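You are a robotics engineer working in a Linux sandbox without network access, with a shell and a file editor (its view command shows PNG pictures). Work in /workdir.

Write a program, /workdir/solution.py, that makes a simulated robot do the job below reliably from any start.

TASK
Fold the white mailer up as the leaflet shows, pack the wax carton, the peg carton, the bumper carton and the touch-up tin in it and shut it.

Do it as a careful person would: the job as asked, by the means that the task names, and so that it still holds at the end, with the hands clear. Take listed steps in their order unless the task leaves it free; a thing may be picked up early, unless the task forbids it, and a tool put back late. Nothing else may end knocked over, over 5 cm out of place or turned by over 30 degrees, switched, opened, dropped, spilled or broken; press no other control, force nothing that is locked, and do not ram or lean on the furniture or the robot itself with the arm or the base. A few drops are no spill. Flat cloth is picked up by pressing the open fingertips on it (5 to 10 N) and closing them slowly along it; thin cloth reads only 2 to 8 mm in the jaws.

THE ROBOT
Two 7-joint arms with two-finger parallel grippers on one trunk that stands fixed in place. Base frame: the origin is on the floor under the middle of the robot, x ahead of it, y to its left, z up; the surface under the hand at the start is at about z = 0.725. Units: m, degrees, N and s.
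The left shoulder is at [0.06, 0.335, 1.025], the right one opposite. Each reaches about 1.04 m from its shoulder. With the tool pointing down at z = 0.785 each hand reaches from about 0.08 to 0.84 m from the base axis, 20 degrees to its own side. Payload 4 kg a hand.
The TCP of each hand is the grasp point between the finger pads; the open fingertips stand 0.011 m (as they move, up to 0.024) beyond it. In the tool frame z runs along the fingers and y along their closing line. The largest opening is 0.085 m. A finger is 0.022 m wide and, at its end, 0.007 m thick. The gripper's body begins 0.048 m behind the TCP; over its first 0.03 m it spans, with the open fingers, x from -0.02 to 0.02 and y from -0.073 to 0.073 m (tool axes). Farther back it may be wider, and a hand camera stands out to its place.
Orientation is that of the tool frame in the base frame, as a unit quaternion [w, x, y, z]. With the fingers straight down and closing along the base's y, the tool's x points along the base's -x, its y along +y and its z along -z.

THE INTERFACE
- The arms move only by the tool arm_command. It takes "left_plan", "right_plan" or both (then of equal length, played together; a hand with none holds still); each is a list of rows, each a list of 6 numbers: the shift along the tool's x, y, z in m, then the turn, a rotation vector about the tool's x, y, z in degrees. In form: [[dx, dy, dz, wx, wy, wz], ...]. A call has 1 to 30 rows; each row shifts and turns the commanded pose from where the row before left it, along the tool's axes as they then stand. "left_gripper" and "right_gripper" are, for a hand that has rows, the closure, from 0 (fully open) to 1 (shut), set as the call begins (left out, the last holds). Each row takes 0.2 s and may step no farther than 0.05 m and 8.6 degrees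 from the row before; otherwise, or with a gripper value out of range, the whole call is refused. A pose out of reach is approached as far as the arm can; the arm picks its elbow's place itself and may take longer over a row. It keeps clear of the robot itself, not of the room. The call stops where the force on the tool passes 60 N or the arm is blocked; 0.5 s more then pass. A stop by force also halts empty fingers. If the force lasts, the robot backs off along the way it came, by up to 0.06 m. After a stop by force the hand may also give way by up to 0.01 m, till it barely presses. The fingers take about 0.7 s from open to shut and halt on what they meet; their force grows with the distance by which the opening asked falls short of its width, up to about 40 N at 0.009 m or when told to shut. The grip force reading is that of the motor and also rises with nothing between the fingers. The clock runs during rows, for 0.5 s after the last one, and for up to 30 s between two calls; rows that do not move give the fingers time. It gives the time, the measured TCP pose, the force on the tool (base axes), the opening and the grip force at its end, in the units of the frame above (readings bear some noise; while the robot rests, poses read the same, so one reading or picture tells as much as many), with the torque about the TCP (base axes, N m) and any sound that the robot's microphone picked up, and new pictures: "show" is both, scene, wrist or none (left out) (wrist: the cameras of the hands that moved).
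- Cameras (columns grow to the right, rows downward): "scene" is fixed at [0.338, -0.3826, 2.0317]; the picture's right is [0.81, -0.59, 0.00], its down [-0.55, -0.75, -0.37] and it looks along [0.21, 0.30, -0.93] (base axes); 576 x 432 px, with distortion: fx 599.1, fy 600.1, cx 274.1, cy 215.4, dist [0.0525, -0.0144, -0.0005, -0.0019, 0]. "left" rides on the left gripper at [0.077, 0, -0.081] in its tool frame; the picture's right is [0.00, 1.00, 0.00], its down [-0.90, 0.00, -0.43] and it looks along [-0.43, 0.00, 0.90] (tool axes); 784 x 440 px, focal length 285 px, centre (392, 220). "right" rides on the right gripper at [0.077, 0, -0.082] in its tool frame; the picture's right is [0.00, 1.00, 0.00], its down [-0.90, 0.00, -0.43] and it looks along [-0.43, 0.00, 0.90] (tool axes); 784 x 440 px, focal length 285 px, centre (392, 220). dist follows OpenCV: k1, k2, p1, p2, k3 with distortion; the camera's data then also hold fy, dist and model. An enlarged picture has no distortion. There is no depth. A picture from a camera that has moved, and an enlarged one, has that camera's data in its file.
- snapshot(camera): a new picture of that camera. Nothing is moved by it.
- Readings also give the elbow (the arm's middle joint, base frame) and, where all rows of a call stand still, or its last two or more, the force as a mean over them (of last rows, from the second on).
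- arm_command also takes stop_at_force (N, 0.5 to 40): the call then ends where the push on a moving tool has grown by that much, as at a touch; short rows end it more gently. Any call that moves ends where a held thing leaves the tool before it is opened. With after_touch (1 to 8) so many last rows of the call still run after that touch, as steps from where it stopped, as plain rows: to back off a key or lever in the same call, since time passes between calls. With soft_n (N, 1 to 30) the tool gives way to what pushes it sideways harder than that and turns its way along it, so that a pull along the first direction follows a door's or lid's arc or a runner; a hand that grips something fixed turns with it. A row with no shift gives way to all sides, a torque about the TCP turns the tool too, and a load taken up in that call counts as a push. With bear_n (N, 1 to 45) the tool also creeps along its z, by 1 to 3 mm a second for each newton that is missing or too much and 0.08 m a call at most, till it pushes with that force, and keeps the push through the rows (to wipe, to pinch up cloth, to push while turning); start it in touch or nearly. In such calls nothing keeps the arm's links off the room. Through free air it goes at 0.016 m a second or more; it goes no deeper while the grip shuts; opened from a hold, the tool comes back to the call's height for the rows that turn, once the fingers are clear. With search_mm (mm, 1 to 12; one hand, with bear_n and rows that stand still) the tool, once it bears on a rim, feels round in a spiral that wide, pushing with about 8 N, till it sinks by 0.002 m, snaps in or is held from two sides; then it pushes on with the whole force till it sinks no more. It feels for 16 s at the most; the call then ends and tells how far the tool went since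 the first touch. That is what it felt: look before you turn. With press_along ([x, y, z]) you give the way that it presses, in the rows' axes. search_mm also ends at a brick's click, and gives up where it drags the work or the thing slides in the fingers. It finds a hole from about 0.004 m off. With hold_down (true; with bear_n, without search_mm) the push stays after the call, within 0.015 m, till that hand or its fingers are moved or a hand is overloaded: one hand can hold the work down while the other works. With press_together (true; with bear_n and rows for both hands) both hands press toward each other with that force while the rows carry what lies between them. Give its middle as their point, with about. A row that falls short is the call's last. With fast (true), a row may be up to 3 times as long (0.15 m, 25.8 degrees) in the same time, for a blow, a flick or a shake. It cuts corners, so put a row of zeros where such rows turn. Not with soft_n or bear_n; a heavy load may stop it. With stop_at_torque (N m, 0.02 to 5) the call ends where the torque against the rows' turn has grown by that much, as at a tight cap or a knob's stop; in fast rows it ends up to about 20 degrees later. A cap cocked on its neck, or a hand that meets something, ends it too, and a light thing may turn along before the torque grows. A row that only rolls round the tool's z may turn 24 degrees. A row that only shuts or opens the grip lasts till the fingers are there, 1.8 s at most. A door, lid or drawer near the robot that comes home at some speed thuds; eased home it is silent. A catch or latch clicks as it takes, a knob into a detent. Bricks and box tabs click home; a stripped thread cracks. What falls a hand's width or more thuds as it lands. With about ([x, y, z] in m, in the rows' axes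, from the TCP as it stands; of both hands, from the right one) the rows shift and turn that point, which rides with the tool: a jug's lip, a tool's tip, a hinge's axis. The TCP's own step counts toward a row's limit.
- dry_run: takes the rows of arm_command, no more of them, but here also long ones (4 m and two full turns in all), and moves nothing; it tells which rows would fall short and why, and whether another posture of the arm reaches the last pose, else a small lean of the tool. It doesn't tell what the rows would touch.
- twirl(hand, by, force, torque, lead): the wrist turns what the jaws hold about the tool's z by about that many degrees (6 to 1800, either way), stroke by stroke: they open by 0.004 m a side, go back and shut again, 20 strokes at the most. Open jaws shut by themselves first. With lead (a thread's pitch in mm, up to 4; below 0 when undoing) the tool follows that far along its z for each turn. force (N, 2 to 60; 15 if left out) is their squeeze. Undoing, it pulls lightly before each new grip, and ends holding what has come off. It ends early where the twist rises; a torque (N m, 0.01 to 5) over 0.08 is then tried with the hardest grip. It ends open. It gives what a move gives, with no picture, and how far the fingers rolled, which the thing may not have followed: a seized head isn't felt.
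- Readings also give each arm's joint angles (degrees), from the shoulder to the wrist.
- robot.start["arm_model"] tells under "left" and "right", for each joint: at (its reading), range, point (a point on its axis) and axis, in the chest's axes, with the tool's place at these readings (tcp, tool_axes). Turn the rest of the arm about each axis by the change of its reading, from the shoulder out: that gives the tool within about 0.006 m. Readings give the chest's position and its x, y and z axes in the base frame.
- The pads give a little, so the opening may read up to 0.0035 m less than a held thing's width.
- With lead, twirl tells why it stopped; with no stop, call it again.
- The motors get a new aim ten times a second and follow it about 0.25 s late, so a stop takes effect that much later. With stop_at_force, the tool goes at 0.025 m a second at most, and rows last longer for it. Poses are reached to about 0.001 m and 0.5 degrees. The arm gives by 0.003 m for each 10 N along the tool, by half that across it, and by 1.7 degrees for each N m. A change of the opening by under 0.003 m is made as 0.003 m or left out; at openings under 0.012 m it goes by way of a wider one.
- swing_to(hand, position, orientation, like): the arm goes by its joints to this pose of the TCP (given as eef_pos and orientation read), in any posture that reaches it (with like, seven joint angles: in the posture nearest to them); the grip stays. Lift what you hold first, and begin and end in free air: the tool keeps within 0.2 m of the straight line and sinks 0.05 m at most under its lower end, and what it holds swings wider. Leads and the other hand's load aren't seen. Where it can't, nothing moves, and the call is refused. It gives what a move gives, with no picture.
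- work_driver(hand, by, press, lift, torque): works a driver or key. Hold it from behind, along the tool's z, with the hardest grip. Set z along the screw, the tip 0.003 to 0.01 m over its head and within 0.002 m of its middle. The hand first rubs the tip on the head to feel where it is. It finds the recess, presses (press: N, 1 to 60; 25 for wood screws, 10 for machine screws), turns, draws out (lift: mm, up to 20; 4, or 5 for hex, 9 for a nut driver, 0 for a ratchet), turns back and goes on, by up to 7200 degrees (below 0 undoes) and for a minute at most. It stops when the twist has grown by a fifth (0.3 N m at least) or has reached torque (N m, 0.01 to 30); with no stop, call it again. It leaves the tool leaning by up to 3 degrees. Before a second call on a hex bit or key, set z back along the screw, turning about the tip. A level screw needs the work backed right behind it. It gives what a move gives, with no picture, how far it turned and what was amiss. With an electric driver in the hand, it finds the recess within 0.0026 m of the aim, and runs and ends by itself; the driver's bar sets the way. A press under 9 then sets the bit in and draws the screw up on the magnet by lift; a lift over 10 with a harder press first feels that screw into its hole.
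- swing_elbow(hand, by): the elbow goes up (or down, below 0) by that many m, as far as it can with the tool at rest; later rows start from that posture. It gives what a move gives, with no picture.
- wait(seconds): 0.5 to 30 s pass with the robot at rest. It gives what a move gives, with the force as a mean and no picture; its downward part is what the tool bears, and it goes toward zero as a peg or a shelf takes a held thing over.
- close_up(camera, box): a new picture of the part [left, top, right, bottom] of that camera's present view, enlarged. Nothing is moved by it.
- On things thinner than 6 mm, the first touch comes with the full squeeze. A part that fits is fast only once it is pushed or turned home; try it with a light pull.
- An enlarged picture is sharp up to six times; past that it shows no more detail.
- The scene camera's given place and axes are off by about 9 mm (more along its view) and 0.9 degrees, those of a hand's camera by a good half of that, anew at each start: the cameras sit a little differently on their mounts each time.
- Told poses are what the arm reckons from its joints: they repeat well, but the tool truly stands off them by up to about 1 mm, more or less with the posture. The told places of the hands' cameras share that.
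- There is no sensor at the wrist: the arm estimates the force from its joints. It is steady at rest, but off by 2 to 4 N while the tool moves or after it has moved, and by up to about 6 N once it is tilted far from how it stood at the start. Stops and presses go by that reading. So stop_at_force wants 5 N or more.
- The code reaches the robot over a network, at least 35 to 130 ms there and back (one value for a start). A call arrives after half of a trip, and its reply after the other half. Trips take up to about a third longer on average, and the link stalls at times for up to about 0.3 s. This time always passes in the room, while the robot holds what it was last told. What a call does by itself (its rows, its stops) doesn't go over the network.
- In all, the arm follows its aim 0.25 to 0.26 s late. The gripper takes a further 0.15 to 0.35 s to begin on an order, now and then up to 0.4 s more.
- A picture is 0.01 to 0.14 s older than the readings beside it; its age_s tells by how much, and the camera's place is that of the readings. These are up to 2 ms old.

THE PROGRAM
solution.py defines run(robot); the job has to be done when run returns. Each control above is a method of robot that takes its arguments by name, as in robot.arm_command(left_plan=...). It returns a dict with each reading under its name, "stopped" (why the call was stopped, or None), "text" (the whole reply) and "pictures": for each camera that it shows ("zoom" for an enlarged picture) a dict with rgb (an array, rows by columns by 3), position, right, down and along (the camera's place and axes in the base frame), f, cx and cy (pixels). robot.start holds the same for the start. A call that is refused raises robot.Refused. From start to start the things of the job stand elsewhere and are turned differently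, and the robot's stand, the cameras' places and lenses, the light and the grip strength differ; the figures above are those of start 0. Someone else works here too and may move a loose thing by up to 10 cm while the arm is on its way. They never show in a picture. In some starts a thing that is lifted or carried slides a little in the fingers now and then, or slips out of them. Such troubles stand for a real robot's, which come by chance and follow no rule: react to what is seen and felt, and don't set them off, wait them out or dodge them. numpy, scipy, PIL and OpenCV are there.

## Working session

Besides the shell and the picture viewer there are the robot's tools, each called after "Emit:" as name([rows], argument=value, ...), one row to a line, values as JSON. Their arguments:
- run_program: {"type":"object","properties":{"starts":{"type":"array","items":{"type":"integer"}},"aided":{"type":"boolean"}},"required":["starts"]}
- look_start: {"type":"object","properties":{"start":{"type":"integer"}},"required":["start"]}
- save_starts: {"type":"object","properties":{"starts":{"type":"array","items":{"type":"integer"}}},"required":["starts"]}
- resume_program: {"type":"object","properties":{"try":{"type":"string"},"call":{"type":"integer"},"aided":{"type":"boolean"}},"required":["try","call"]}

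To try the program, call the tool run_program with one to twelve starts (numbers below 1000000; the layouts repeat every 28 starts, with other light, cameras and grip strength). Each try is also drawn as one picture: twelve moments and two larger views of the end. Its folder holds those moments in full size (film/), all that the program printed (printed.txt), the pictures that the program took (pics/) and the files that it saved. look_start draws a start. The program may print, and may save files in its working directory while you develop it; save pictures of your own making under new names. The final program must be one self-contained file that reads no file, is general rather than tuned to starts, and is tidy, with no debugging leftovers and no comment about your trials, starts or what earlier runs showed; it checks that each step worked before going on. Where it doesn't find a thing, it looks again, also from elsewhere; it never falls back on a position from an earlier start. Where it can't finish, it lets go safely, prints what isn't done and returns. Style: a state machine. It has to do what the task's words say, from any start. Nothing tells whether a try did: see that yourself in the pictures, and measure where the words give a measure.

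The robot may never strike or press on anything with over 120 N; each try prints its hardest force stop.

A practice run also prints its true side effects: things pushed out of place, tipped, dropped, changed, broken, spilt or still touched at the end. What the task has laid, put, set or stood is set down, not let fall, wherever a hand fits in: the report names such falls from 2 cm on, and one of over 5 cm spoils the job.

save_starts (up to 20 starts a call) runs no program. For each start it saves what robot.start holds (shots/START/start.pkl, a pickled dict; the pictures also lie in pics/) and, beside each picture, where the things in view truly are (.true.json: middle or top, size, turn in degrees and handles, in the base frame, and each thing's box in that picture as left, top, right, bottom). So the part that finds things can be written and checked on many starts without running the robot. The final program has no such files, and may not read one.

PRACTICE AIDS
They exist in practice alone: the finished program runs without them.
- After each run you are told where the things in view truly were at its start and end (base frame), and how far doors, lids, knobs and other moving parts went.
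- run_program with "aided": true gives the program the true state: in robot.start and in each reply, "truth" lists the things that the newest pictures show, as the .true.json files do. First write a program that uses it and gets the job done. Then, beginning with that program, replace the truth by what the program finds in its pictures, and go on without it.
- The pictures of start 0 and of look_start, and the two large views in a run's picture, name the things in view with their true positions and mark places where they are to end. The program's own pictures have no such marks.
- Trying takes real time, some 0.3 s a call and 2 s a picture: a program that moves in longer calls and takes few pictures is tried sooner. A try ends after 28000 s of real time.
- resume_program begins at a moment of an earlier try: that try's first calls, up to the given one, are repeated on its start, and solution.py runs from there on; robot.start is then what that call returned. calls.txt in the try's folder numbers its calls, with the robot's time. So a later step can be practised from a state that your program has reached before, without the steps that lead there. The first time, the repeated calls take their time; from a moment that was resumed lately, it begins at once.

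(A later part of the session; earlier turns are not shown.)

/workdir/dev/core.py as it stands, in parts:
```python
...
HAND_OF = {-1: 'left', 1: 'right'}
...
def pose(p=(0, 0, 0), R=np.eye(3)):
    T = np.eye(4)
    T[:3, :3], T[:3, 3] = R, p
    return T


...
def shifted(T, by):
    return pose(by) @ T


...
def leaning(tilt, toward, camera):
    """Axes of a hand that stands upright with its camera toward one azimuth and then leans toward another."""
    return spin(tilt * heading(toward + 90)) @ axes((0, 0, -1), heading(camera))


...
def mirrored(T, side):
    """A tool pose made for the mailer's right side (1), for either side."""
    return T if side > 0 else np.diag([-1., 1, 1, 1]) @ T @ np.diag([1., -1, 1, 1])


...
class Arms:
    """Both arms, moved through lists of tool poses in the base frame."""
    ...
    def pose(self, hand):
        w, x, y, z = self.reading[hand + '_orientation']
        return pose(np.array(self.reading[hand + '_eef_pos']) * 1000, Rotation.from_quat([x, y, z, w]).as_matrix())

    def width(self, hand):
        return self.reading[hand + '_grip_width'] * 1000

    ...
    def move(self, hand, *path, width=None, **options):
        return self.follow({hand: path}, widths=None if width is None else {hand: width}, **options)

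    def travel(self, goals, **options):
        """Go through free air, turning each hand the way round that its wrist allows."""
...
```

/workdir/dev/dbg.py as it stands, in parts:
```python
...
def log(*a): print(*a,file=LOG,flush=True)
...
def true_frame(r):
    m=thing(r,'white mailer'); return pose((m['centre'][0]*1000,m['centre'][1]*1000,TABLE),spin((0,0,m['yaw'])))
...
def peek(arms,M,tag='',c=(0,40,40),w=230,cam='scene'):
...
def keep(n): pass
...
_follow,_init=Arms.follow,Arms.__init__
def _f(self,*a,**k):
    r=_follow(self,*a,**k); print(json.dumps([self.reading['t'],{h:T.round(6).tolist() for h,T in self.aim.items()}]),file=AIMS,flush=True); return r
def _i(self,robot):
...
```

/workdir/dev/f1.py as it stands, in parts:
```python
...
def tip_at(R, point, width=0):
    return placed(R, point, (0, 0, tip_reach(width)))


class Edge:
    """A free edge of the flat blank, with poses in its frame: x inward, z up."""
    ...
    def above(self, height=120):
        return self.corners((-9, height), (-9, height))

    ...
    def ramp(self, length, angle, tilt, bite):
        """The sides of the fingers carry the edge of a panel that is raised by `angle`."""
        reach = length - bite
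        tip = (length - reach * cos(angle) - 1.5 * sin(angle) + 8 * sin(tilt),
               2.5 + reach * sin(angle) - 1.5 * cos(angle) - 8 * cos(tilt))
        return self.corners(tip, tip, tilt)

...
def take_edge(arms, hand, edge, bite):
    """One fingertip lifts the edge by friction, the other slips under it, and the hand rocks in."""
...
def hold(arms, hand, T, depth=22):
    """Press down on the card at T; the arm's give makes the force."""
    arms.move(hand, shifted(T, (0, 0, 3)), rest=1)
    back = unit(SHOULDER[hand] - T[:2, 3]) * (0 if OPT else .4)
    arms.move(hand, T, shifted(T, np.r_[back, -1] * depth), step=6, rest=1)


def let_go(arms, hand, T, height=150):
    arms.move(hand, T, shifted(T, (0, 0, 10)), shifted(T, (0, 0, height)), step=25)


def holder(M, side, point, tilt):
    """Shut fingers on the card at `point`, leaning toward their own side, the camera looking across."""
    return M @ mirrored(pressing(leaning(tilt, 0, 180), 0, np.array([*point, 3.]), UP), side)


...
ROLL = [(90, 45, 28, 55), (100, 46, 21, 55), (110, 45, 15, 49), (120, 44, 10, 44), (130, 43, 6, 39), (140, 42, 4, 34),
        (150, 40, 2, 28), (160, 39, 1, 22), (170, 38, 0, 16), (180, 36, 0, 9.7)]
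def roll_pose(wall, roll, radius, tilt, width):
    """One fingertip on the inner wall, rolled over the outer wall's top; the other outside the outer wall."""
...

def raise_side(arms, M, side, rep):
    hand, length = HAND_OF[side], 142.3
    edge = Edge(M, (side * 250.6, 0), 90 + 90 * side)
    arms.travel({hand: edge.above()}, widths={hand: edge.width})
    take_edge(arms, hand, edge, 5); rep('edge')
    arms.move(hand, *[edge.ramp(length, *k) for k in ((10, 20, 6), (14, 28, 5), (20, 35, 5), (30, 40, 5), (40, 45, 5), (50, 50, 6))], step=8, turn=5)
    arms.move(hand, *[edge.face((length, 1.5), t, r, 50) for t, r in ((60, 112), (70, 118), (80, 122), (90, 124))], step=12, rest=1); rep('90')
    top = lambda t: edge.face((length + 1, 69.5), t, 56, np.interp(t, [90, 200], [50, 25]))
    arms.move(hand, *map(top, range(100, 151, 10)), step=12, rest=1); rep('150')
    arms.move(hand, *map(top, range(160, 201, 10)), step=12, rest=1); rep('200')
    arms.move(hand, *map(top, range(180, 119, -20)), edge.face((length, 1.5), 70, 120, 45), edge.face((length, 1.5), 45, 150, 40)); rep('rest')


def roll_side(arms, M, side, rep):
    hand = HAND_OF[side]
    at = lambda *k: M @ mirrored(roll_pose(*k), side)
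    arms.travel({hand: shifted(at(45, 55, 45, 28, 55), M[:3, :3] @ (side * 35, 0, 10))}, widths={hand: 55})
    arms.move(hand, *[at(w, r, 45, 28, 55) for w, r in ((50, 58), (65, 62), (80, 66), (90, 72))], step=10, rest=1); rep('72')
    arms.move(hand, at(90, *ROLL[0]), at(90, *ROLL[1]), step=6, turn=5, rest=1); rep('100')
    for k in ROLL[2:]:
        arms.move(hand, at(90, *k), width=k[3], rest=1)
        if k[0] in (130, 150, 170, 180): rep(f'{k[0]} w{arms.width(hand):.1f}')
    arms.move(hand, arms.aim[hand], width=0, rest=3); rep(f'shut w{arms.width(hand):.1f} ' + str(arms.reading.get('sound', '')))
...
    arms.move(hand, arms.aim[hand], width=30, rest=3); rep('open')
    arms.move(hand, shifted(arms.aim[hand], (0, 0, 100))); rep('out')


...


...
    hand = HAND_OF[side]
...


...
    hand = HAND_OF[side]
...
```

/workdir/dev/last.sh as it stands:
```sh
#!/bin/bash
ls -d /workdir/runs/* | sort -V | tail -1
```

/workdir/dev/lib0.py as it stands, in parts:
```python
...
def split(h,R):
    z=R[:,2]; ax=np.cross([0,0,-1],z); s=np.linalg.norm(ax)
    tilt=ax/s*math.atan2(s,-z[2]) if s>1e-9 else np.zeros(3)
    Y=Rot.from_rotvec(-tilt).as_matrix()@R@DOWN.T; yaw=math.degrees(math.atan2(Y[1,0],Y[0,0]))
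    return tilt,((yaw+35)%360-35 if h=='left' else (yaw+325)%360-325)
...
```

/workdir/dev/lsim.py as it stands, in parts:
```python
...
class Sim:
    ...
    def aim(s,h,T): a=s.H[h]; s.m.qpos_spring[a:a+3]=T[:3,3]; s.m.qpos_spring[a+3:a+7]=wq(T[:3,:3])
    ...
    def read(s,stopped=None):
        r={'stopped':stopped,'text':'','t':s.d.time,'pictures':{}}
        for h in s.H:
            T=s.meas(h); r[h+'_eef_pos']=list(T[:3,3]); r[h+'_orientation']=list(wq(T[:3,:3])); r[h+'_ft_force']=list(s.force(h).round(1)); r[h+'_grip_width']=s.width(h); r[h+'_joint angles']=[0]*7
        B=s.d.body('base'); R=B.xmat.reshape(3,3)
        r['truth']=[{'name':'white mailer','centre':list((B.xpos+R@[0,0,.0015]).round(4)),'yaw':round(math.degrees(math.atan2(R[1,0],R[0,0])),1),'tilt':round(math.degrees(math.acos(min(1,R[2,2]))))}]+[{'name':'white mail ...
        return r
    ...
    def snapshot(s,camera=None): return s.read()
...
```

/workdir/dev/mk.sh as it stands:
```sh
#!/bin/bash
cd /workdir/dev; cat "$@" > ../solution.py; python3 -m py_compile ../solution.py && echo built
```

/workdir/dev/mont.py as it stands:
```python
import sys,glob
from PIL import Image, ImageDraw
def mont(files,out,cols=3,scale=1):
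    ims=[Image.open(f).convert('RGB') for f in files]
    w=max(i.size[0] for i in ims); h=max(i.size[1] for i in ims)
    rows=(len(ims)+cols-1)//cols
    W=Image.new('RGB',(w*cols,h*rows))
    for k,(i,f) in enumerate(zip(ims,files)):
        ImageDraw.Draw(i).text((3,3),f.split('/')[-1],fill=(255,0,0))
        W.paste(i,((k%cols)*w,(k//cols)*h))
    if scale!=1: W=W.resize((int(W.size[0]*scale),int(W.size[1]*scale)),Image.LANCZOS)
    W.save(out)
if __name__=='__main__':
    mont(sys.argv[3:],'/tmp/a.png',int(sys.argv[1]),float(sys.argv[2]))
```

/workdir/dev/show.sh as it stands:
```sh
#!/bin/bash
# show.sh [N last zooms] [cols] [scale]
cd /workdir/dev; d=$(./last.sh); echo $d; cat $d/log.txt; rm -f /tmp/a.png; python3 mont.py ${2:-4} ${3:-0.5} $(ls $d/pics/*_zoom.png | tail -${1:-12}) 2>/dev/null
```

```bash
cd /workdir/dev; ./show.sh 16
```

```text
/workdir/runs/028_start15
STOP stopped in row 1 (right hand): the held thing left the tool; the commanded pose 
185 drawn | 519 -75 1 -94 0 RFE=82 RBE=81 RLW=19 FW=92 fw=92 bw=88 lid=66  | lag r[1, 0, -7] Fr[0, -3, 14]
STOP stopped in row 1 (right hand): the held thing left the tool; the commanded pose 
193 drawn | 527 -75 0 -94 0 bw=85 lid=63  | lag r[1, 1, -7] Fr[1, -2, 14]
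194 pressed | 527 -75 0 -94 0 bw=87 lid=65  | lag r[1, 3, -14] Fr[1, -7, 30]
206 edge | 528 -75 0 -93 0 LIW=6 LWT=6 bw=86 lid=64  | lag l[7, -1, 0] r[1, 3, -14] Fl[-9, 1, 2] Fr[3, -8, 29]
STOP stopped in row 3 (right hand): the held thing left the tool; the commanded pose 
214 90 | 542 -81 6 -90 3 RFE=92 LWT=6 ROW=3 LOW=80 LFE=89 LBE=87 bw=79  | lag r[0, -2, -3] Fr[1, 2, 9]
217 150 | 540 -83 0 -90 0 LIW=12 LWT=44 ROW=1 LOW=90 LBE=93  | lag r[1, -1, -2] Fr[0, 2, 8]
219 200 | 540 -83 0 -90 0 LIW=55 LWT=62 LBE=95 fw=91 bw=80  | lag l[-1, 1, -3] r[1, 0, -3] Fr[0, 1, 9]
222 rest | 540 -83 0 -90 0 LIW=25 LWT=32 LOW=48 BW=80  | lag r[1, -1, -2] Fr[1, 2, 8]
230 72 | 540 -83 0 -90 0 LWT=44 LIW=33 LOW=83 LBE=88 bw=78  | lag r[1, -1, -2] Fr[1, 2, 8]
232 100 | 540 -83 0 -90 0 LWT=57 LIW=45  | lag l[-1, 1, -2] r[1, -1, -2] Fr[1, 2, 7]
235 130 w39.2 | 540 -82 0 -90 0 LWT=34 LIW=98 LOW=88 LBE=89  | lag l[-2, 1, -1] r[2, -1, -3] Fl[6, -1, 2] Fr[0, 2, 9]
238 150 w30.0 | 541 -79 0 -90 0 LWT=39 LIW=108 RFE=87 LOW=89 bw=80  | lag l[-1, 0, -3] r[2, 0, -2] Fr[-1, 1, 8]
STOP stopped in row 2 (right hand): the held thing left the tool; the commanded pose 
244 170 w16.6 | 540 -78 0 -91 0 LWT=50 LIW=117 RFE=81 bw=82  | lag l[-1, -1, -4] Fl[-3, 2, 8] Fr[0, -1, 6]
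245 180 w11.5 | 540 -78 0 -91 0 LWT=56 LIW=122 LOW=90 LBE=90  | lag Fr[-3, -1, 6]
247 shut w9.6  | 540 -77 0 -92 0 LWT=58 RFE=79 RBE=80  | lag
249 open | 540 -77 1 -92 0 LWT=51 LIW=110 LOW=89  | lag
250 out | 540 -72 1 -92 0 RFE=70 RBE=77 LIW=71 LWT=32 LOW=51  | lag
252 end | 540 -72 0 -92 0 LFE=88 RFE=68 LBE=81 lid=60  | lag
```

View /tmp/a.png

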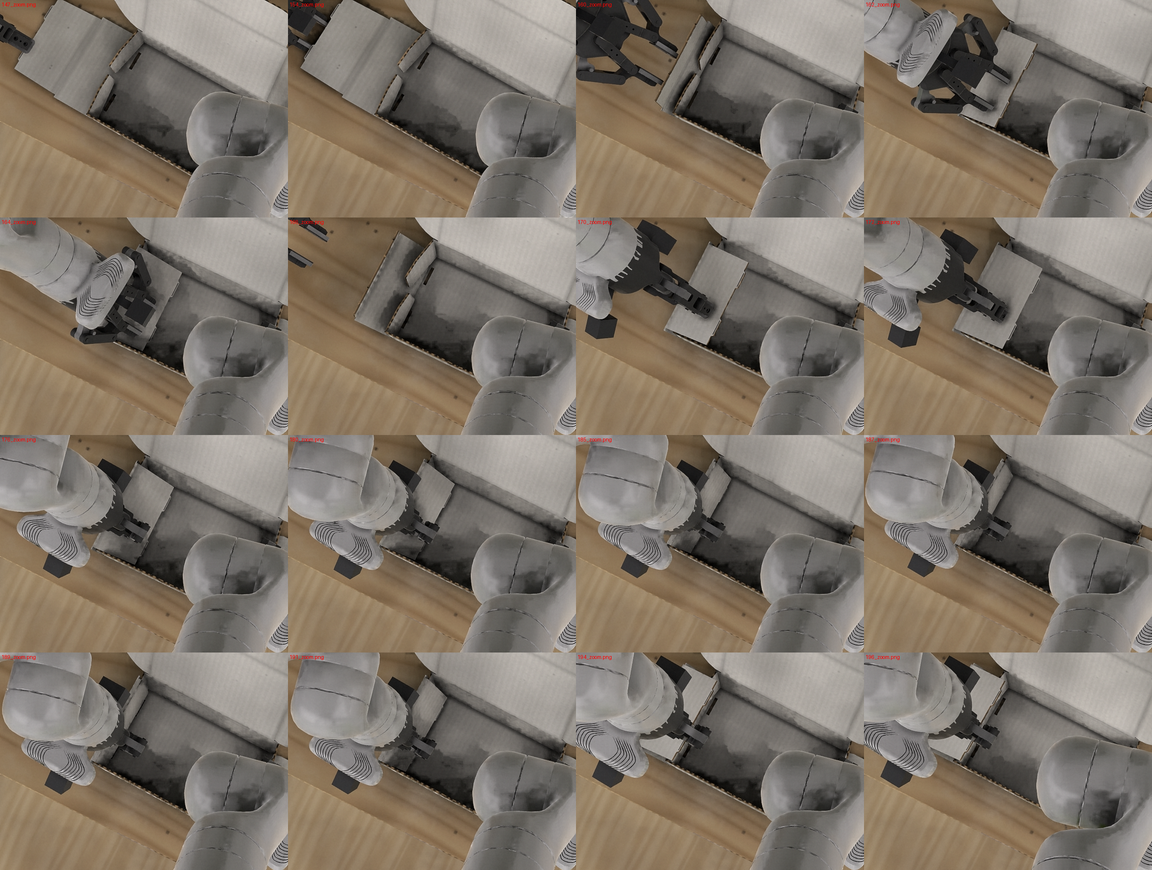

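```bash
cd /workdir/dev; python3 - <<'EOF'
s=open('f1.py').read()
s=s[:s.index('def hold_by_ears')]
s+='''def straddle(M, side, y, height):
    """Fingers on either side of an ear or a side wall; `height` is that of their tips when shut."""
    return M @ mirrored(tip_at(leaning(8, -90, -90), (105, y, height)), side)


def slide_down(arms, M, side, y, depth, rep):
    """Grip an ear or a side wall and slide down it, which draws the ear's wall upright."""
    hand = HAND_OF[side]
    arms.travel({hand: straddle(M, side, y, 90)}, widths={hand: 42})
    arms.move(hand, straddle(M, side, y, 30), step=20, rest=1)
    arms.move(hand, straddle(M, side, y, 30), width=0, rest=3); rep(f'grip {arms.width(hand):.1f}')
    arms.move(hand, straddle(M, side, y, -depth), step=8, rest=1); rep('down')


def leave_wall(arms, M, side, y, rep):
    hand = HAND_OF[side]
    arms.move(hand, straddle(M, side, y, 6), step=8)
    arms.move(hand, straddle(M, side, y, 8), width=42, rest=3)
    arms.move(hand, straddle(M, side, y, 90), step=25); rep('left')
'''
s=s.replace("""    arms.move(hand, arms.aim[hand], width=30, rest=3); rep('open')
""","""    for k in (8, 8):
        arms.move(hand, shifted(arms.aim[hand], (0, 0, -k)), step=4, rest=1); rep('down ' + arms.reading['text'][-150:].split('elbow')[-1][30:])
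    arms.move(hand, arms.aim[hand], width=30, rest=3); rep('open')
""")
open('f1.py','w').write(s)
EOF
cat > x2.py <<'EOF'
def run(robot):
    arms = Arms(robot); M = true_frame(robot.snapshot(camera='scene'))
    side = -1
    rep = lambda t: peek(arms, M, t, c=(side * 60, 10, 50), w=150)
    slide_down(arms, M, -side, -25, -10, rep); leave_wall(arms, M, -side, -25, rep)
    slide_down(arms, M, -side, 25, 18, rep); keep('held')
    raise_side(arms, M, side, rep); keep('raised')
    roll_side(arms, M, side, rep)
    log(arms.reading['text'], list(arms.reading))
    leave_wall(arms, M, -side, 25, rep)
EOF
./mk.sh core.py dbg.py f1.py x2.py
```

```text
built
```

Emit:
resume_program(try="026_start15", call=103, aided=true)

```text
start 15: the program ran to its end; ended at 249 s after 64 calls; force stops 0; side effects: none; picture: runs/029_start15/film.png
truly, at the start (base frame, m): white mailer middle [0.515, -0.077, 0.726], turned -93.0 degrees; wax carton middle [0.817, 0.167, 0.733], turned 60.0 degrees; white mailer inside top [0.519, -0.077, 0.728], turned -93.0 degrees; peg carton middle [0.668, 0.251, 0.735], turned 107.0 degrees; bumper carton middle [0.687, -0.329, 0.734], turned 91.0 degrees; touch-up tin middle [0.636, -0.461, 0.737], turned 106.0 degrees; white mailer right inner wall middle [0.502, -0.293, 0.726], turned to 0.0 degrees (shut 90.0, open 0.0); white mailer right wall top middle [0.505, -0.256, 0.726], turned to 0.0 degrees (shut 90.0, open 0.0); white mailer right outer wall middle [0.507, -0.219, 0.726], turned to 0.0 degrees (shut 90.0, open 0.0); white mailer right back ear middle [0.606, -0.217, 0.726], turned to 0.0 degrees (shut 90.0, open 0.0); white mailer right front ear middle [0.408, -0.205, 0.726], turned to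 0.0 degrees (shut 90.0, open 0.0); white mailer right lid wing middle [0.708, -0.211, 0.726], turned to 0.0 degrees (shut 90.0, open 0.0); white mailer left front ear middle [0.424, 0.064, 0.726], turned to -0.0 degrees (shut 90.0, open 0.0); white mailer left outer wall middle [0.524, 0.066, 0.726], turned to 0.0 degrees (shut 90.0, open 0.0); white mailer left wall top middle [0.526, 0.103, 0.726], turned to 0.0 degrees (shut 90.0, open 0.0); white mailer left inner wall middle [0.528, 0.14, 0.726], turned to 0.0 degrees (shut 90.0, open 0.0)
truly, at the end (base frame, m): white mailer middle [0.519, -0.075, 0.726], turned -94.0 degrees; wax carton middle [0.817, 0.167, 0.733], turned 60.0 degrees; white mailer inside top [0.523, -0.076, 0.728], turned -94.0 degrees; peg carton middle [0.668, 0.251, 0.735], turned 107.0 degrees; bumper carton middle [0.687, -0.329, 0.734], turned 91.0 degrees; touch-up tin middle [0.636, -0.461, 0.737], turned 106.0 degrees; white mailer right lid wing middle [0.604, -0.203, 0.857], turned to 19.4 degrees (shut 90.0, open 0.0); white mailer right back ear middle [0.551, -0.188, 0.762], turned to 80.5 degrees (shut 90.0, open 0.0); white mailer right front ear middle [0.476, -0.182, 0.758], turned to 82.2 degrees (shut 90.0, open 0.0); white mailer left lid wing middle [0.628, 0.04, 0.854], turned to 0.1 degrees (shut 90.0, open 0.0); white mailer left front ear middle [0.491, 0.036, 0.758], turned to 82.5 degrees (shut 90.0, open 0.0); white mailer left back ear middle [0.568, 0.037, 0.761], turned to 69.3 degrees (shut 90.0, open 0.0); white mailer right outer wall middle [0.51, -0.218, 0.727], turned to 0.1 degrees (shut 90.0, open 0.0); white mailer lid middle [0.62, -0.082, 0.853], turned to -21.2 degrees (shut 90.0, open 0.0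); white mailer right wall top middle [0.507, -0.255, 0.727], turned to 0.1 degrees (shut 90.0, open 0.0); white mailer back wall middle [0.588, -0.08, 0.761], turned to 85.2 degrees (shut 90.0, open 0.0)
truly, parts that move: white mailer right inner wall turns from 90 (shut) to 0 (open) degrees: 0 at the start, 0 to 0.2 on the way, 0.2 at the end; white mailer right wall top turns from 90 (shut) to 0 (open) degrees: 0 at the start, 0 to 0.1 on the way, 0.1 at the end; white mailer right outer wall turns from 90 (shut) to 0 (open) degrees: 0 at the start, 0 to 0.7 on the way, 0.1 at the end; white mailer right back ear turns from 90 (shut) to 0 (open) degrees: 0 at the start, 0 to 91.2 on the way, 80.5 at the end; white mailer right front ear turns from 90 (shut) to 0 (open) degrees: 0 at the start, 0 to 90.7 on the way, 82.2 at the end; white mailer right lid wing turns from 90 (shut) to 0 (open) degrees: 0 at the start, 0 to 19.4 on the way, 19.4 at the end; white mailer left front ear turns from 90 (shut) to 0 (open) degrees: -0 at the start, -0 to 92.8 on the way, 82.5 at the end; white mailer left outer wall turns from 90 (shut) to 0 (open) degrees: 0 at the start, 0 to 0.1 on the way, -0 at the end
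```

```bash
cd /workdir/dev; ./show.sh 12
```

```text
/workdir/runs/029_start15
180 grip 3.0 | 515 -76 1 -94 0 RFE=90 RBE=80 FW=84 LFE=82 fw=84 bw=76  | lag
182 down | 515 -76 0 -94 0 FW=92 fw=92  | lag r[0, -3, -13] Fr[4, 3, 27]
186 left | 515 -76 1 -94 0 RFE=82 RLW=19 lid=53  | lag
190 grip 3.0 | 515 -75 1 -94 0 RBE=90 BW=76  | lag
192 down | 521 -74 1 -94 0 BW=92 bw=92 lid=71  | lag Fr[7, -11, 50]
203 edge | 521 -74 0 -93 0 RBE=91 LIW=6 LWT=6  | lag l[7, 1, 0] Fl[-9, 1, 2] Fr[6, -9, 49]
210 90 | 521 -74 1 -93 0 LBE=79  | lag Fr[5, -7, 48]
212 150 | 521 -74 1 -93 0 L=-21  | lag Fr[5, -7, 48]
214 200 | 521 -74 1 -93 0   | lag Fr[5, -7, 48]
216 rest | 521 -74 1 -93 0 LIW=-1 LWT=15  | lag Fr[5, -7, 49]
224 72 | 521 -74 1 -93 0   | lag Fr[4, -6, 48]
226 100 | 521 -74 0 -93 0 LFE=89  | lag Fr[4, -6, 47]
230 130 w39.2 | 521 -74 0 -93 0 LFE=90 LBE=78  | lag Fr[4, -6, 46]
232 150 w28.9 | 521 -74 0 -93 0   | lag l[-1, 1, -6] Fl[-1, -4, 12] Fr[4, -6, 46]
234 170 w16.6 | 521 -74 0 -93 0   | lag l[-1, 1, -10] Fl[-3, -6, 22] Fr[4, -5, 46]
236 180 w9.6 | 521 -74 0 -93 0   | lag l[-1, 1, -9] Fl[-3, -4, 19] Fr[4, -6, 46]
237 shut w3.3  | 521 -74 0 -93 0 LFE=93  | lag l[0, 0, -8] Fl[-4, -2, 17] Fr[4, -6, 47]
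239 down ]
chest position: [-0.0013, 0.0004, 1.025]
chest axes: [[1.0, 0.0, 0.0015], [0.0, 1.0, -0.0003], [-0.0015, 0.0003, 1.0]] | 521 -74 0 -93 0   | lag Fl[-6, -6, 31] Fr[4, -5, 44]
240 down 
chest position: [-0.0017, 0.0005, 1.0248]
chest axes: [[1.0, 0.0, 0.0018], [0.0, 1.0, -0.0004], [-0.0018, 0.0004, 1.0]] | 521 -74 0 -93 0   | lag Fl[-10, -9, 45] Fr[4, -5, 45]
244 open | 521 -74 1 -93 0 LFE=82 LBE=69  | lag Fr[4, -5, 46]
245 out | 521 -74 1 -93 0   | lag Fr[4, -5, 46]
t: 245.1
left_eef_pos: [0.5227, 0.0287, 0.8651]
left_orientation: [0.001, 0.035, 0.999, 0.001]
left_ft_force: [-0.8, -0.6, 0.3]
left_wrist_torque: [0.19, 0.14, 0.04]
left_grip_width: 0.03
left_finger_force: 0.0
left_joint angles: [2.2, 62.9, -71.9, 77.2, 59.3, 80.4, 111.7]
left_elbow: [0.432, 0.325, 1.2219]
right_eef_pos: [0.5333, -0.1786, 0.7554]
right_orientation: [0.079, 0.034, 0.996, -0.001]
right_ft_force: [-4.9, -3.9, 45.6]
right_wrist_torque: [-0.18, 0.42, -0.28]
right_grip_width: 0.0033
right_finger_force: 35.8
right_joint angles: [-11.3, 56.9, -51.2, 104.1, 70.0, 47.7, 99.4]
right_elbow: [0.4021, -0.4059, 1.2581]
left joints allow a turn about the tool's z of: [70.0, -360.0]
chest position: [-0.0008, 0.0, 1.0247]
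chest axes: [[1.0, 0.0, 0.0009], [0.0, 1.0, -0.0002], [-0.0009, 0.0002, 1.0]] ['stopped', 'text', 't', 'left_eef_pos', 'left_orientation', 'left_ft_force', 'left_wrist_torque', 'left_grip_width', 'left_finger_force', 'left_joint angles', 'left_elbow', 'right_eef_pos', 'right_orientation', 'right_ft_force', 'right_wrist_torque', 'right_grip_width', 'right_finger_force', 'right_joint angles', 'right_elbow', "left joints allow a turn about the tool's z of", 'chest position', 'chest axes', 'truth', 'pictures']
249 left | 519 -75 0 -94 0 RBE=80 BW=85 lid=64 bw=85  | lag l[0, -1, 2] r[0, 0, -2]
```

View /tmp/a.png

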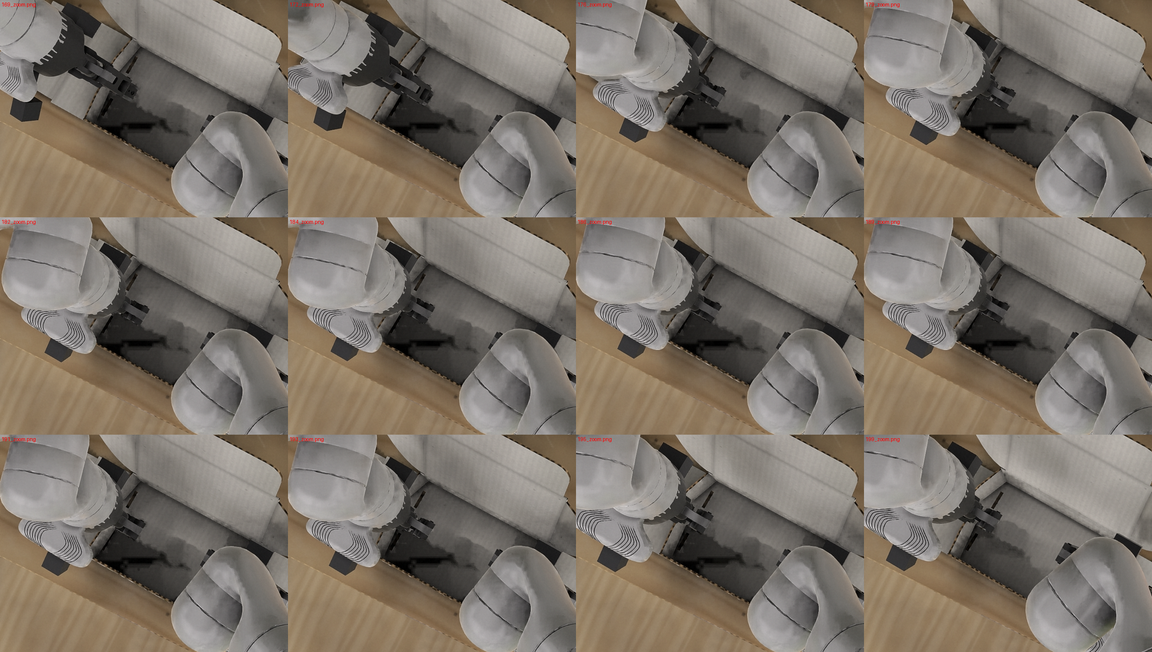

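```bash
cd /workdir/dev; python3 - <<'EOF'
s=open('f1.py').read()
s=s[:s.index('def raise_side')]
s+='''def side_edge(M, side):
    return Edge(M, (side * 250.6, 0), 90 + 90 * side)


def raise_side(arms, M, side, rep):
    hand, length, edge = HAND_OF[side], 142.3, side_edge(M, side)
    arms.travel({hand: edge.above()}, widths={hand: edge.width})
    take_edge(arms, hand, edge, 5); rep('edge')
    arms.move(hand, *[edge.ramp(length, *k) for k in ((10, 20, 6), (14, 28, 5), (20, 35, 5), (30, 40, 5), (40, 45, 5), (50, 50, 6))], step=8, turn=5)
    arms.move(hand, *[edge.face((length, 1.5), t, r, 50) for t, r in ((60, 112), (70, 112), (80, 112), (92, 112))], step=12, rest=1); rep('90')
    arms.move(hand, *[edge.face((length, 1.5), t, r, 50) for t, r in ((75, 112), (55, 112), (35, 135), (33, 170))]); rep('rest')


def straddle(M, side, y, height):
    """Fingers on either side of an ear or a side wall; `height` is that of their tips when shut."""
    return M @ mirrored(tip_at(leaning(8, -90, -90), (105, y, height)), side)


def grip_ear(arms, M, side, end, depth, rep):
    """Grip an ear and press it down, which draws its wall upright."""
    hand = HAND_OF[side]
    arms.travel({hand: straddle(M, side, end * 25, 130)}, widths={hand: 42})
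    arms.move(hand, straddle(M, side, end * 25, 36), step=20, rest=1)
    arms.move(hand, straddle(M, side, end * 25, 36), width=0, rest=3); rep(f'grip {arms.width(hand):.1f}')
    arms.move(hand, straddle(M, side, end * 22, 28), straddle(M, side, end * 22, 28 - depth), step=6, rest=1); rep('down')


def leave_wall(arms, hand, rep):
    T = arms.pose(hand)
    arms.move(hand, T, step=8)
    arms.move(hand, T, width=42, rest=3)
    arms.move(hand, shifted(T, (0, 0, 110)), step=25); rep('left')


def roll_side(arms, M, side, rep):
    hand, length, edge = HAND_OF[side], 142.3, side_edge(M, side)
    face = lambda angle, radius, tilt=50: edge.face((length, 1.5), angle, radius, tilt)
    arms.travel({hand: shifted(face(30, 175), (0, 0, 90))}, widths={hand: edge.width})
    arms.move(hand, face(30, 175), face(32, 118), *[face(t, r) for t, r in ((45, 112), (60, 112), (70, 118), (80, 122), (90, 124))], step=15, rest=1); rep('90')
    top = lambda t: edge.face((length + 1, 69.5), t, 56, np.interp(t, [90, 200], [50, 25]))
    arms.move(hand, *map(top, range(100, 151, 10)), step=12, rest=1); rep('150')
    arms.move(hand, *map(top, range(160, 201, 10)), step=12, rest=1); rep('200')
    arms.move(hand, *map(top, range(180, 119, -20)), face(70, 120, 45), face(45, 150, 40)); rep('rest')
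    at = lambda *k: M @ mirrored(roll_pose(*k), side)
    arms.travel({hand: shifted(at(45, 55, 45, 28, 55), M[:3, :3] @ (side * 35, 0, 10))}, widths={hand: 55})
    arms.move(hand, *[at(w, r, 45, 28, 55) for w, r in ((50, 58), (65, 62), (80, 66), (90, 72))], step=10, rest=1); rep('72')
    arms.move(hand, at(90, *ROLL[0]), at(90, *ROLL[1]), step=6, turn=5, rest=1); rep('100')
    for k in ROLL[2:]:
        arms.move(hand, at(90, *k), width=k[3], rest=1)
        if k[0] in (130, 150, 170, 180): rep(f'{k[0]} w{arms.width(hand):.1f}')
    arms.move(hand, arms.aim[hand], width=0, rest=3); rep(f'shut w{arms.width(hand):.1f}')
    for k in (8, 8, 8):
        arms.move(hand, shifted(arms.aim[hand], (0, 0, -k)), step=4, rest=1); rep(f'down w{arms.width(hand):.1f}')
'''
open('f1.py','w').write(s)
s=open('dbg.py').read()
s=s.replace("    r=_follow(self,*a,**k); print(","    r=_follow(self,*a,**k); [log('  ',x,self.reading[x]) for x in self.reading if 'sound' in x or 'heard' in x or 'mic' in x]; print(")
open('dbg.py','w').write(s)
EOF
cat > x2.py <<'EOF'
def run(robot):
    arms = Arms(robot); M = true_frame(robot.snapshot(camera='scene'))
    rep = lambda t: peek(arms, M, t, c=(side * 60, 10, 50), w=150)
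    for side in (1, -1):
        hand = HAND_OF[-side]; H = holder(M, -side, (20, -5), 12)
        arms.travel({hand: shifted(H, (0, 0, 130))}, widths={hand: 0}); hold(arms, hand, H)
        raise_side(arms, M, side, rep)
        arms.move(HAND_OF[side], shifted(arms.aim[HAND_OF[side]], (0, 0, 90)))
        let_go(arms, hand, H, 130)
    M = true_frame(rep('M')); keep('raised')
    grip_ear(arms, M, 1, -1, 6, rep); leave_wall(arms, 'right', rep)
    grip_ear(arms, M, 1, 1, 20, rep); M = true_frame(rep('M'))
    roll_side(arms, M, -1, rep)
    leave_wall(arms, 'right', rep)
    side = 1; M = true_frame(rep('M'))
    roll_side(arms, M, 1, rep)
    leave_wall(arms, 'right', rep); leave_wall(arms, 'left', rep)
EOF
./mk.sh core.py dbg.py f1.py x2.py; python3 lrun.py "centre=(.53,0),draw=dict(az=-100,el=15,c=(0,10,90),span=620,size=(270,180)),cols=7" core.py dbg.py f1.py <(sed 's/    arms = Arms/    SIM.put(FW=88, BW=88, L=-5, RLW=23, LFE=80, RFE=80, LBE=80, RBE=80)\n    arms = Arms/' x2.py) | cut -c1-170
```

```text
built
edge | 530 1 0 -90.0   | r:pad>RIW=5
90 | 530 1 0 -89.8  BW=84 RFE=89 RBE=89 ROW=85 RWT=8 RIW=7 | r:pad>RIW=2 ROW>RFE=0 ROW>RBE=0
rest | 531 1 0 -89.7  RFE=84 RBE=81 ROW=40 RWT=0 RIW=-0 | r:pad>RIW=2
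edge | 531 0 0 -89.7  LOW=3 LWT=4 LIW=4 | l:pad>LIW=7
90 | 531 1 0 -89.5  FW=86 LFE=89 LBE=89 LOW=86 LWT=8 LIW=6 RFE=82 | l:pad>LIW=4 LOW>LFE=0 LOW>LBE=0
rest | 531 1 0 -89.3  LFE=82 LBE=81 LOW=41 LWT=0 LIW=-0 | l:pad>LIW=1
M | 532 2 0 -88.7  FW=86 BW=85 L=-5 LFE=82 LBE=81 LOW=41 RFE=82 RBE=80 RLW=23 ROW=40 |
grip 1.3 | 536 4 0 -86.7  FW=82 LFE=80 RFE=88 | r:pad>RFE=74 LOW>LFE=0
down | 536 4 0 -87.4  FW=92 LFE=89 | r:pad>RFE=71 RFE>base=3 LOW>LFE=1 r:spring>RFE=17 ROW>RFE=1
left | 534 7 0 -84.6  FW=87 LFE=83 RFE=83 | ROW>RFE=1 r:spring>RFE=10 r:pad>RFE=56 LOW>LFE=1
grip 2.4 | 543 0 0 -87.3  RBE=91 | r:pad>RBE=50 LOW>LFE=0 ROW>RFE=0
down | 545 2 0 -88.3  BW=92 LBE=89 | r:pad>RBE=50 ROW>RFE=0 LOW>LBE=2 LBE>base=5 RBE>base=5
M | 545 2 0 -88.3  FW=86 BW=92 L=-5 LFE=82 LBE=89 LOW=41 RFE=82 RBE=90 RLW=23 ROW=40 |
90 | 545 2 0 -88.2  FW=87 LFE=89 LLW=-3 LOW=82 LWT=9 LIW=8 ROW=33 | LBE>base=5 RBE>base=6 LOW>LBE=1 r:pad>RBE=33 ROW>RFE=3 r:spring>RFE=10 l:pad>LIW=1 r:pad>RFE=1 LOW>LFE
150 | 545 2 0 -88.1  LLW=-5 LOW=89 LWT=35 LIW=28 ROW=30 | LBE>base=1 RBE>base=2 ROW>RFE=4 r:spring>RFE=11 r:pad>RFE=2 LIW>LLW=2 LOW>LBE=1 r:pad>RBE=35 l:pad>LIW=3 LWT>LLW
200 | 544 2 0 -88.0  L=-9 LLW=-1 LWT=66 LIW=47 | ROW>RFE=3 r:spring>RFE=10 r:pad>RFE=2 LIW>lid=5 LWT>LLW=2 LIW>LLW=2 r:pad>RBE=22 l:pad>LIW=2 LWT>BW=8 l:coupler>LLW=1 LIW
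rest | 544 2 0 -88.1  L=-5 LFE=86 LOW=43 LWT=32 LIW=21 ROW=22 | ROW>RFE=4 r:spring>RFE=15 r:pad>RFE=2 LWT>BW=5 LIW>BW=3 LIW>lid=2 l:coupler>LLW=2 r:pad>RBE=21 l:pad>LIW=2
72 | 544 2 0 -88.2  LFE=89 LLW=-2 LOW=86 LWT=44 LIW=30 ROW=20 | LOW>LFE=0 ROW>RFE=4 r:spring>RFE=14 r:pad>RFE=2 r:spring>RBE=6 r:pad>RBE=35 LOW>LBE=0 l:back>LIW=0 l:pad>L
100 | 544 2 0 -88.2  LWT=59 LIW=40 | ROW>RFE=3 r:spring>RFE=10 r:pad>RFE=1 LWT>LLW=0 LIW>LLW=1 r:spring>RBE=3 r:pad>RBE=21 l:pad>LWT=2 l:pad>LIW=1 LIW>lid=2 l:pad>LOW=2
130 w48.1 | 543 2 0 -88.2  LOW=90 LWT=78 LIW=50 | ROW>RFE=3 r:spring>RFE=9 r:pad>RFE=1 LIW>lid=3 LIW>LLW=1 r:spring>RBE=3 r:pad>RBE=25 l:pad>LOW=5 l:pad>LIW=2 LIW>BW=3 LW
150 w42.6 | 543 2 0 -88.2  LWT=93 LIW=54 | LOW>FW=1 LOW>LFE=0 ROW>RFE=3 r:spring>RFE=9 r:pad>RFE=1 LOW>BW=1 LWT>BW=1 LIW>BW=1 LOW>LBE=0 r:spring>RBE=4 r:pad>RBE=25 l:pad>
170 w35.5 | 543 2 0 -88.2  LIW=77 | LOW>FW=0 LOW>LFE=0 LWT>LFE=1 ROW>RFE=3 r:spring>RFE=10 r:pad>RFE=1 LOW>BW=0 LWT>BW=0 LIW>BW=0 LOW>LBE=0 LWT>LBE=5 r:spring>RBE=4 r:pad
180 w31.3 | 543 2 0 -88.2  LWT=90 LIW=90 | ROW>RFE=3 r:spring>RFE=9 r:pad>RFE=1 LWT>LBE=3 r:spring>RBE=4 r:pad>RBE=21 l:pad>LOW=8 l:pad>LIW=2 LWT>BW=0 LIW>BW=0 CLICK left
shut w27.9 | 543 3 0 -88.4   | LOW>LFE=3 LIW>LFE=13 ROW>RFE=6 r:spring>RFE=10 r:pad>RFE=2 LOW>LBE=3 LWT>LBE=3 LIW>LBE=14 r:spring>RBE=5 r:pad>RBE=24 l:pad>LOW=57 l:pad>LI
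down w24.9 | 543 3 0 -88.4   | ROW>RFE=4 r:spring>RFE=11 r:pad>RFE=2 LWT>LBE=4 r:spring>RBE=4 r:pad>RBE=24 l:pad>LWT=58 l:pad>LIW=44 LOW>LFE=2 LIW>LFE=7 LOW>LBE=2 LIW>LBE
down w24.9 | 543 3 0 -88.4   | LOW>LFE=0 LIW>LFE=3 ROW>RFE=4 r:spring>RFE=12 r:pad>RFE=2 LOW>LBE=0 LWT>LBE=3 LIW>LBE=3 r:spring>RBE=7 r:pad>RBE=35 l:pad>LWT=14 l:pad>LIW=
down w24.9 | 543 3 0 -88.4   | LIW>base=1 LOW>LFE=0 LIW>LFE=2 ROW>RFE=4 r:spring>RFE=13 r:pad>RFE=3 LOW>LBE=0 LWT>LBE=4 LIW>LBE=2 r:spring>RBE=4 r:pad>RBE=24 l:pad>LWT=20
left | 543 4 0 -88.4  FW=87 RFE=80(75) RBE=83 ROW=25(16) | LIW>base=1 LOW>LFE=0 LIW>LFE=2 ROW>RFE=3 r:spring>RFE=9 r:pad>RFE=2 LOW>LBE=0 LWT>LBE=4 LIW>LBE=2 r:spring>RBE=
M | 543 4 0 -88.4  FW=87 BW=89 L=-5 LFE=90 LBE=90 LOW=90 LWT=93 LIW=88 RFE=80 RBE=83 RLW=23 ROW=25 |
90 | 541 7 0 -88.2  BW=87 L=-11 RFE=85 RBE=85 RLW=57 ROW=48(-0) RWT=28 RIW=40 | LIW>base=3 LOW>LFE=2 LWT>LFE=1 LIW>LFE=2 LOW>LBE=4 LWT>LBE=4 LIW>LBE=2 l:back>LOW=11 l:pad
150 | 541 7 0 -87.9  L=-8 RFE=80 RBE=80 RLW=120 ROW=23(16) RWT=11 RIW=19 | LIW>base=3 LOW>LFE=1 LWT>LFE=1 LIW>LFE=2 RIW>RLW=3 LOW>LBE=5 LWT>LBE=5 LIW>LBE=2 l:back>LOW=5 l
200 | 541 7 0 -87.8  RLW=146 | LIW>base=2 LOW>LFE=1 LWT>LFE=0 LIW>LFE=1 r:coupler>RLW=3 LOW>LBE=1 LWT>LBE=4 LIW>LBE=1 l:back>LOW=4 l:pad>LWT=19 l:pad>LIW=3
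rest | 542 8 0 -87.7  L=-5(-13) RLW=76(64) | LIW>base=2 LOW>LFE=1 LWT>LFE=0 LIW>LFE=1 r:coupler>RLW=2 LOW>LBE=1 LWT>LBE=4 LIW>LBE=1 l:back>LOW=4 l:pad>LWT=19 l:pad>LIW=3 
72 | 539 7 0 -86.4  RFE=89 RBE=89 ROW=82 RWT=2 RIW=-1 | LIW>base=3 LOW>LFE=1 LWT>LFE=1 LIW>LFE=2 LOW>LBE=3 LWT>LBE=5 LIW>LBE=2 l:back>LOW=13 l:pad>LWT=31 l:pad>LIW=6 LOW>
100 | 540 8 0 -85.9  ROW=81 RWT=6 RIW=4 | LIW>base=3 LOW>LFE=2 LIW>LFE=2 LOW>LBE=4 LWT>LBE=5 LIW>LBE=1 l:back>LOW=11 l:pad>LWT=30 l:pad>LIW=5 r:pad>ROW=8 r:spring>RIW=20 
130 w51.4 | 541 8 0 -85.7  RLW=101 ROW=84 RWT=9 RIW=8 | LIW>base=3 LOW>LFE=2 LWT>LFE=1 LIW>LFE=2 LOW>LBE=4 LWT>LBE=5 LIW>LBE=1 l:back>LOW=12 l:pad>LWT=30 l:pad>LIW=5 r:pa
150 w43.9 | 541 9 0 -85.9  RLW=103 ROW=86 RWT=6 RIW=6 | LIW>base=3 LOW>LFE=2 LWT>LFE=1 LIW>LFE=2 r:box>RLW=2 LOW>LBE=3 LWT>LBE=5 LIW>LBE=1 l:back>LOW=13 l:pad>LWT=30 l:pa
170 w38.2 | 541 9 0 -86.0  RLW=97 ROW=82 RWT=13 RIW=1 | LIW>base=3 LOW>FW=2 LOW>LFE=1 LIW>LFE=1 r:box>RLW=2 LOW>LBE=4 LWT>LBE=5 LIW>LBE=1 l:back>LOW=13 l:pad>LWT=30 l:pad
180 w36.0 | 541 9 0 -86.0  RLW=91 | LIW>base=2 LOW>LFE=2 LIW>LFE=1 r:box>RLW=1 LOW>LBE=3 LWT>LBE=4 LIW>LBE=1 l:back>LOW=13 l:pad>LWT=28 l:pad>LIW=5 r:spring>RIW=30 r:pad>
shut w30.5 | 541 10 0 -86.5  RLW=92 ROW=85 RWT=8 RIW=-3 | LIW>base=3 LIW>LFE=1 LOW>LBE=1 LWT>LBE=5 LIW>LBE=1 l:back>LOW=14 l:pad>LWT=28 l:pad>LIW=5 r:spring>RIW=30 r:pad>
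down w30.6 | 541 10 0 -86.6  RLW=90 RWT=11 | LIW>base=3 LOW>LFE=1 LIW>LFE=1 r:base>RLW=1 LOW>LBE=2 LWT>LBE=5 LIW>LBE=1 l:back>LOW=14 l:pad>LWT=29 l:pad>LIW=4 r:spring>RIW
down w30.6 | 541 10 0 -86.7  RLW=89 ROW=82 RWT=17 RIW=-8 | LIW>base=3 LOW>FW=2 LOW>LFE=1 LIW>LFE=1 LOW>BW=2 r:base>RLW=1 LOW>LBE=2 LWT>LBE=5 LIW>LBE=1 l:back>LOW=14 l:pad
down w30.6 | 541 11 0 -86.7  RLW=86 ROW=78 RWT=29 RIW=-17 | LIW>base=2 LOW>FW=2 LOW>LFE=1 LIW>LFE=1 LOW>BW=2 r:base>RLW=1 LOW>LBE=3 LWT>LBE=5 LIW>LBE=1 l:back>LOW=14 l:pa
left | 534 5 0 -86.3  L=-5 RFE=84 RBE=84 RLW=76 ROW=41 RWT=11 RIW=2 | LIW>base=3 LOW>FW=2 LOW>LFE=2 LIW>LFE=2 LOW>BW=3 LOW>LBE=2 LWT>LBE=5 LIW>LBE=2 l:back>LOW=14 l:pad>L
left | 534 8 0 -85.6  LWT=90 LIW=90 | LIW>base=2 LOW>LFE=1 LIW>LFE=2 ROW>RFE=0 LOW>LBE=1 LWT>LBE=4 LIW>LBE=2 l:back>LOW=8 l:pad>LWT=29 l:pad>LIW=6 ROW>RBE=0 l:pad>LOW=2
sim 132 real 22
```

```bash
cd /workdir/dev; python3 - <<'EOF'
s=open('f1.py').read()
s=s.replace("tip_at(leaning(8, -90, -90), (105, y, height))","tip_at(leaning(0, 0, -90), (106, y, height))")
s=s.replace("straddle(M, side, end * 25, 36)","straddle(M, side, end * 25, 42)").replace("straddle(M, side, end * 22, 28), straddle(M, side, end * 22, 28 - depth)","straddle(M, side, end * 21, 34), straddle(M, side, end * 21, 34 - depth)")
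open('f1.py','w').write(s)
EOF
cat > x2.py <<'EOF'
def run(robot):
    arms = Arms(robot); M = true_frame(robot.snapshot(camera='scene'))
    rep = lambda t: peek(arms, M, t, c=(side * 60, 10, 50), w=150)
    for side in (1, -1):
        hand = HAND_OF[-side]; H = holder(M, -side, (20, -5), 12)
        arms.travel({hand: shifted(H, (0, 0, 130))}, widths={hand: 0}); hold(arms, hand, H)
        raise_side(arms, M, side, rep)
        arms.move(HAND_OF[side], shifted(arms.aim[HAND_OF[side]], (0, 0, 90)))
        let_go(arms, hand, H, 130)
    M = true_frame(rep('M')); keep('raised')
    for end in (-1, 1):
        grip_ear(arms, M, 1, end, 8, rep); leave_wall(arms, 'right', rep)
    M = true_frame(rep('M'))
    H = holder(M, 1, (50, -5), 12)
    arms.travel({'right': shifted(H, (0, 0, 130))}, widths={'right': 0}); hold(arms, 'right', H); rep('held')
    roll_side(arms, M, -1, rep)
    let_go(arms, 'right', H, 130)
    side = 1; M = true_frame(rep('M'))
    roll_side(arms, M, 1, rep)
    leave_wall(arms, 'right', rep); leave_wall(arms, 'left', rep)
EOF
./mk.sh core.py dbg.py f1.py x2.py
```

```text
built
```

Emit:
resume_program(try="026_start15", call=103, aided=true)

```text
start 15: the program crashed; ended at 206 s after 20 calls; force stops 1, the hardest at 63 N; side effects: none; picture: runs/030_start15/film.png
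truly, at the start (base frame, m): white mailer middle [0.515, -0.077, 0.726], turned -93.0 degrees; wax carton middle [0.817, 0.167, 0.733], turned 60.0 degrees; white mailer inside top [0.519, -0.077, 0.728], turned -93.0 degrees; peg carton middle [0.668, 0.251, 0.735], turned 107.0 degrees; bumper carton middle [0.687, -0.329, 0.734], turned 91.0 degrees; touch-up tin middle [0.636, -0.461, 0.737], turned 106.0 degrees; white mailer right inner wall middle [0.502, -0.293, 0.726], turned to 0.0 degrees (shut 90.0, open 0.0); white mailer right wall top middle [0.505, -0.256, 0.726], turned to 0.0 degrees (shut 90.0, open 0.0); white mailer right outer wall middle [0.507, -0.219, 0.726], turned to 0.0 degrees (shut 90.0, open 0.0); white mailer right back ear middle [0.606, -0.217, 0.726], turned to 0.0 degrees (shut 90.0, open 0.0); white mailer right front ear middle [0.408, -0.205, 0.726], turned to 0.0 degrees (shut 90.0, open 0.0); white mailer right lid wing middle [0.708, -0.211, 0.726], turned to 0.0 degrees (shut 90.0, open 0.0); white mailer left front ear middle [0.424, 0.064, 0.726], turned to -0.0 degrees (shut 90.0, open 0.0); white mailer left outer wall middle [0.524, 0.066, 0.726], turned to 0.0 degrees (shut 90.0, open 0.0); white mailer left wall top middle [0.526, 0.103, 0.726], turned to 0.0 degrees (shut 90.0, open 0.0); white mailer left inner wall middle [0.528, 0.14, 0.726], turned to 0.0 degrees (shut 90.0, open 0.0)
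truly, at the end (base frame, m): white mailer middle [0.515, -0.076, 0.726], turned -94.0 degrees; wax carton middle [0.817, 0.167, 0.733], turned 60.0 degrees; white mailer inside top [0.519, -0.076, 0.728], turned -94.0 degrees; peg carton middle [0.668, 0.251, 0.735], turned 107.0 degrees; bumper carton middle [0.687, -0.329, 0.734], turned 91.0 degrees; touch-up tin middle [0.636, -0.461, 0.737], turned 106.0 degrees; white mailer lid middle [0.638, -0.085, 0.844], turned to -22.5 degrees (shut 90.0, open 0.0); white mailer right lid wing middle [0.623, -0.205, 0.85], turned to 19.2 degrees (shut 90.0, open 0.0); white mailer left back ear middle [0.569, 0.031, 0.766], turned to 78.9 degrees (shut 90.0, open 0.0); white mailer right back ear middle [0.553, -0.189, 0.766], turned to 80.5 degrees (shut 90.0, open 0.0); white mailer left front ear middle [0.483, 0.036, 0.762], turned to 82.4 degrees (shut 90.0, open 0.0); white mailer right front ear middle [0.467, -0.181, 0.762], turned to 82.3 degrees (shut 90.0, open 0.0); white mailer left lid wing middle [0.647, 0.038, 0.845], turned to 0.1 degrees (shut 90.0, open 0.0); white mailer back wall middle [0.59, -0.081, 0.76], turned to 75.5 degrees (shut 90.0, open 0.0); white mailer front wall middle [0.445, -0.071, 0.76], turned to 83.6 degrees (shut 90.0, open 0.0); white mailer right wall top middle [0.504, -0.237, 0.774], turned to 1.3 degrees (shut 90.0, open 0.0)
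truly, parts that move: white mailer right inner wall turns from 90 (shut) to 0 (open) degrees: 0 at the start, 0 to 8 on the way, 1.3 at the end; white mailer right wall top turns from 90 (shut) to 0 (open) degrees: 0 at the start, 0 to 8.8 on the way, 1.3 at the end; white mailer right outer wall turns from 90 (shut) to 0 (open) degrees: 0 at the start, 0 to 87.4 on the way, 87.4 at the end; white mailer right back ear turns from 90 (shut) to 0 (open) degrees: 0 at the start, 0 to 88.8 on the way, 80.5 at the end; white mailer right front ear turns from 90 (shut) to 0 (open) degrees: 0 at the start, 0 to 89.2 on the way, 82.3 at the end; white mailer right lid wing turns from 90 (shut) to 0 (open) degrees: 0 at the start, 0 to 19.2 on the way, 19.2 at the end; white mailer left front ear turns from 90 (shut) to 0 (open) degrees: -0 at the start, -0 to 82.5 on the way, 82.4 at the end; white mailer left outer wall turns from 90 (shut) to 0 (open) degrees: 0 at the start, 0 to 0.1 on the way, 0.1 at the end
Traceback (most recent call last):
  File "solution.py", line 457, in run
    arms.travel({hand: shifted(H, (0, 0, 130))}, widths={hand: 0}); hold(arms, hand, H)
    ~~~~~~~~~~~^^^^^^^^^^^^^^^^^^^^^^^^^^^^^^^^^^^^^^^^^^^^^^^^^^^
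  File "solution.py", line 180, in travel
    raise Trouble(f'the {hand} hand did not reach its place')
<run_path>.Trouble: the right hand did not reach its place
```

```bash
cd /workdir/dev; ./show.sh 48 8 0.3
```

```text
/workdir/runs/030_start15
188 edge | 516 -76 0 -94 0 RIW=2 FW=84 BW=76 RWT=2 LFE=82 LBE=79 ROW=4 RFE=82 RBE=80 fw=84 bw=76  | lag r[-4, 1, 0] Fl[0, 3, 33] Fr[7, 2, 1]
195 90 | 516 -76 0 -94 0 RIW=6 RWT=6 ROW=87 RBE=89 RFE=89 RLW=19 lid=53  | lag Fl[0, 3, 33]
198 rest | 516 -76 0 -94 0 RIW=1 RWT=1 RFE=82 RBE=80  | lag r[2, 0, 1] Fl[0, 2, 33]
STOP stopped in row 6 (right hand): the force on the tool passed its limit at 63 N (t
```

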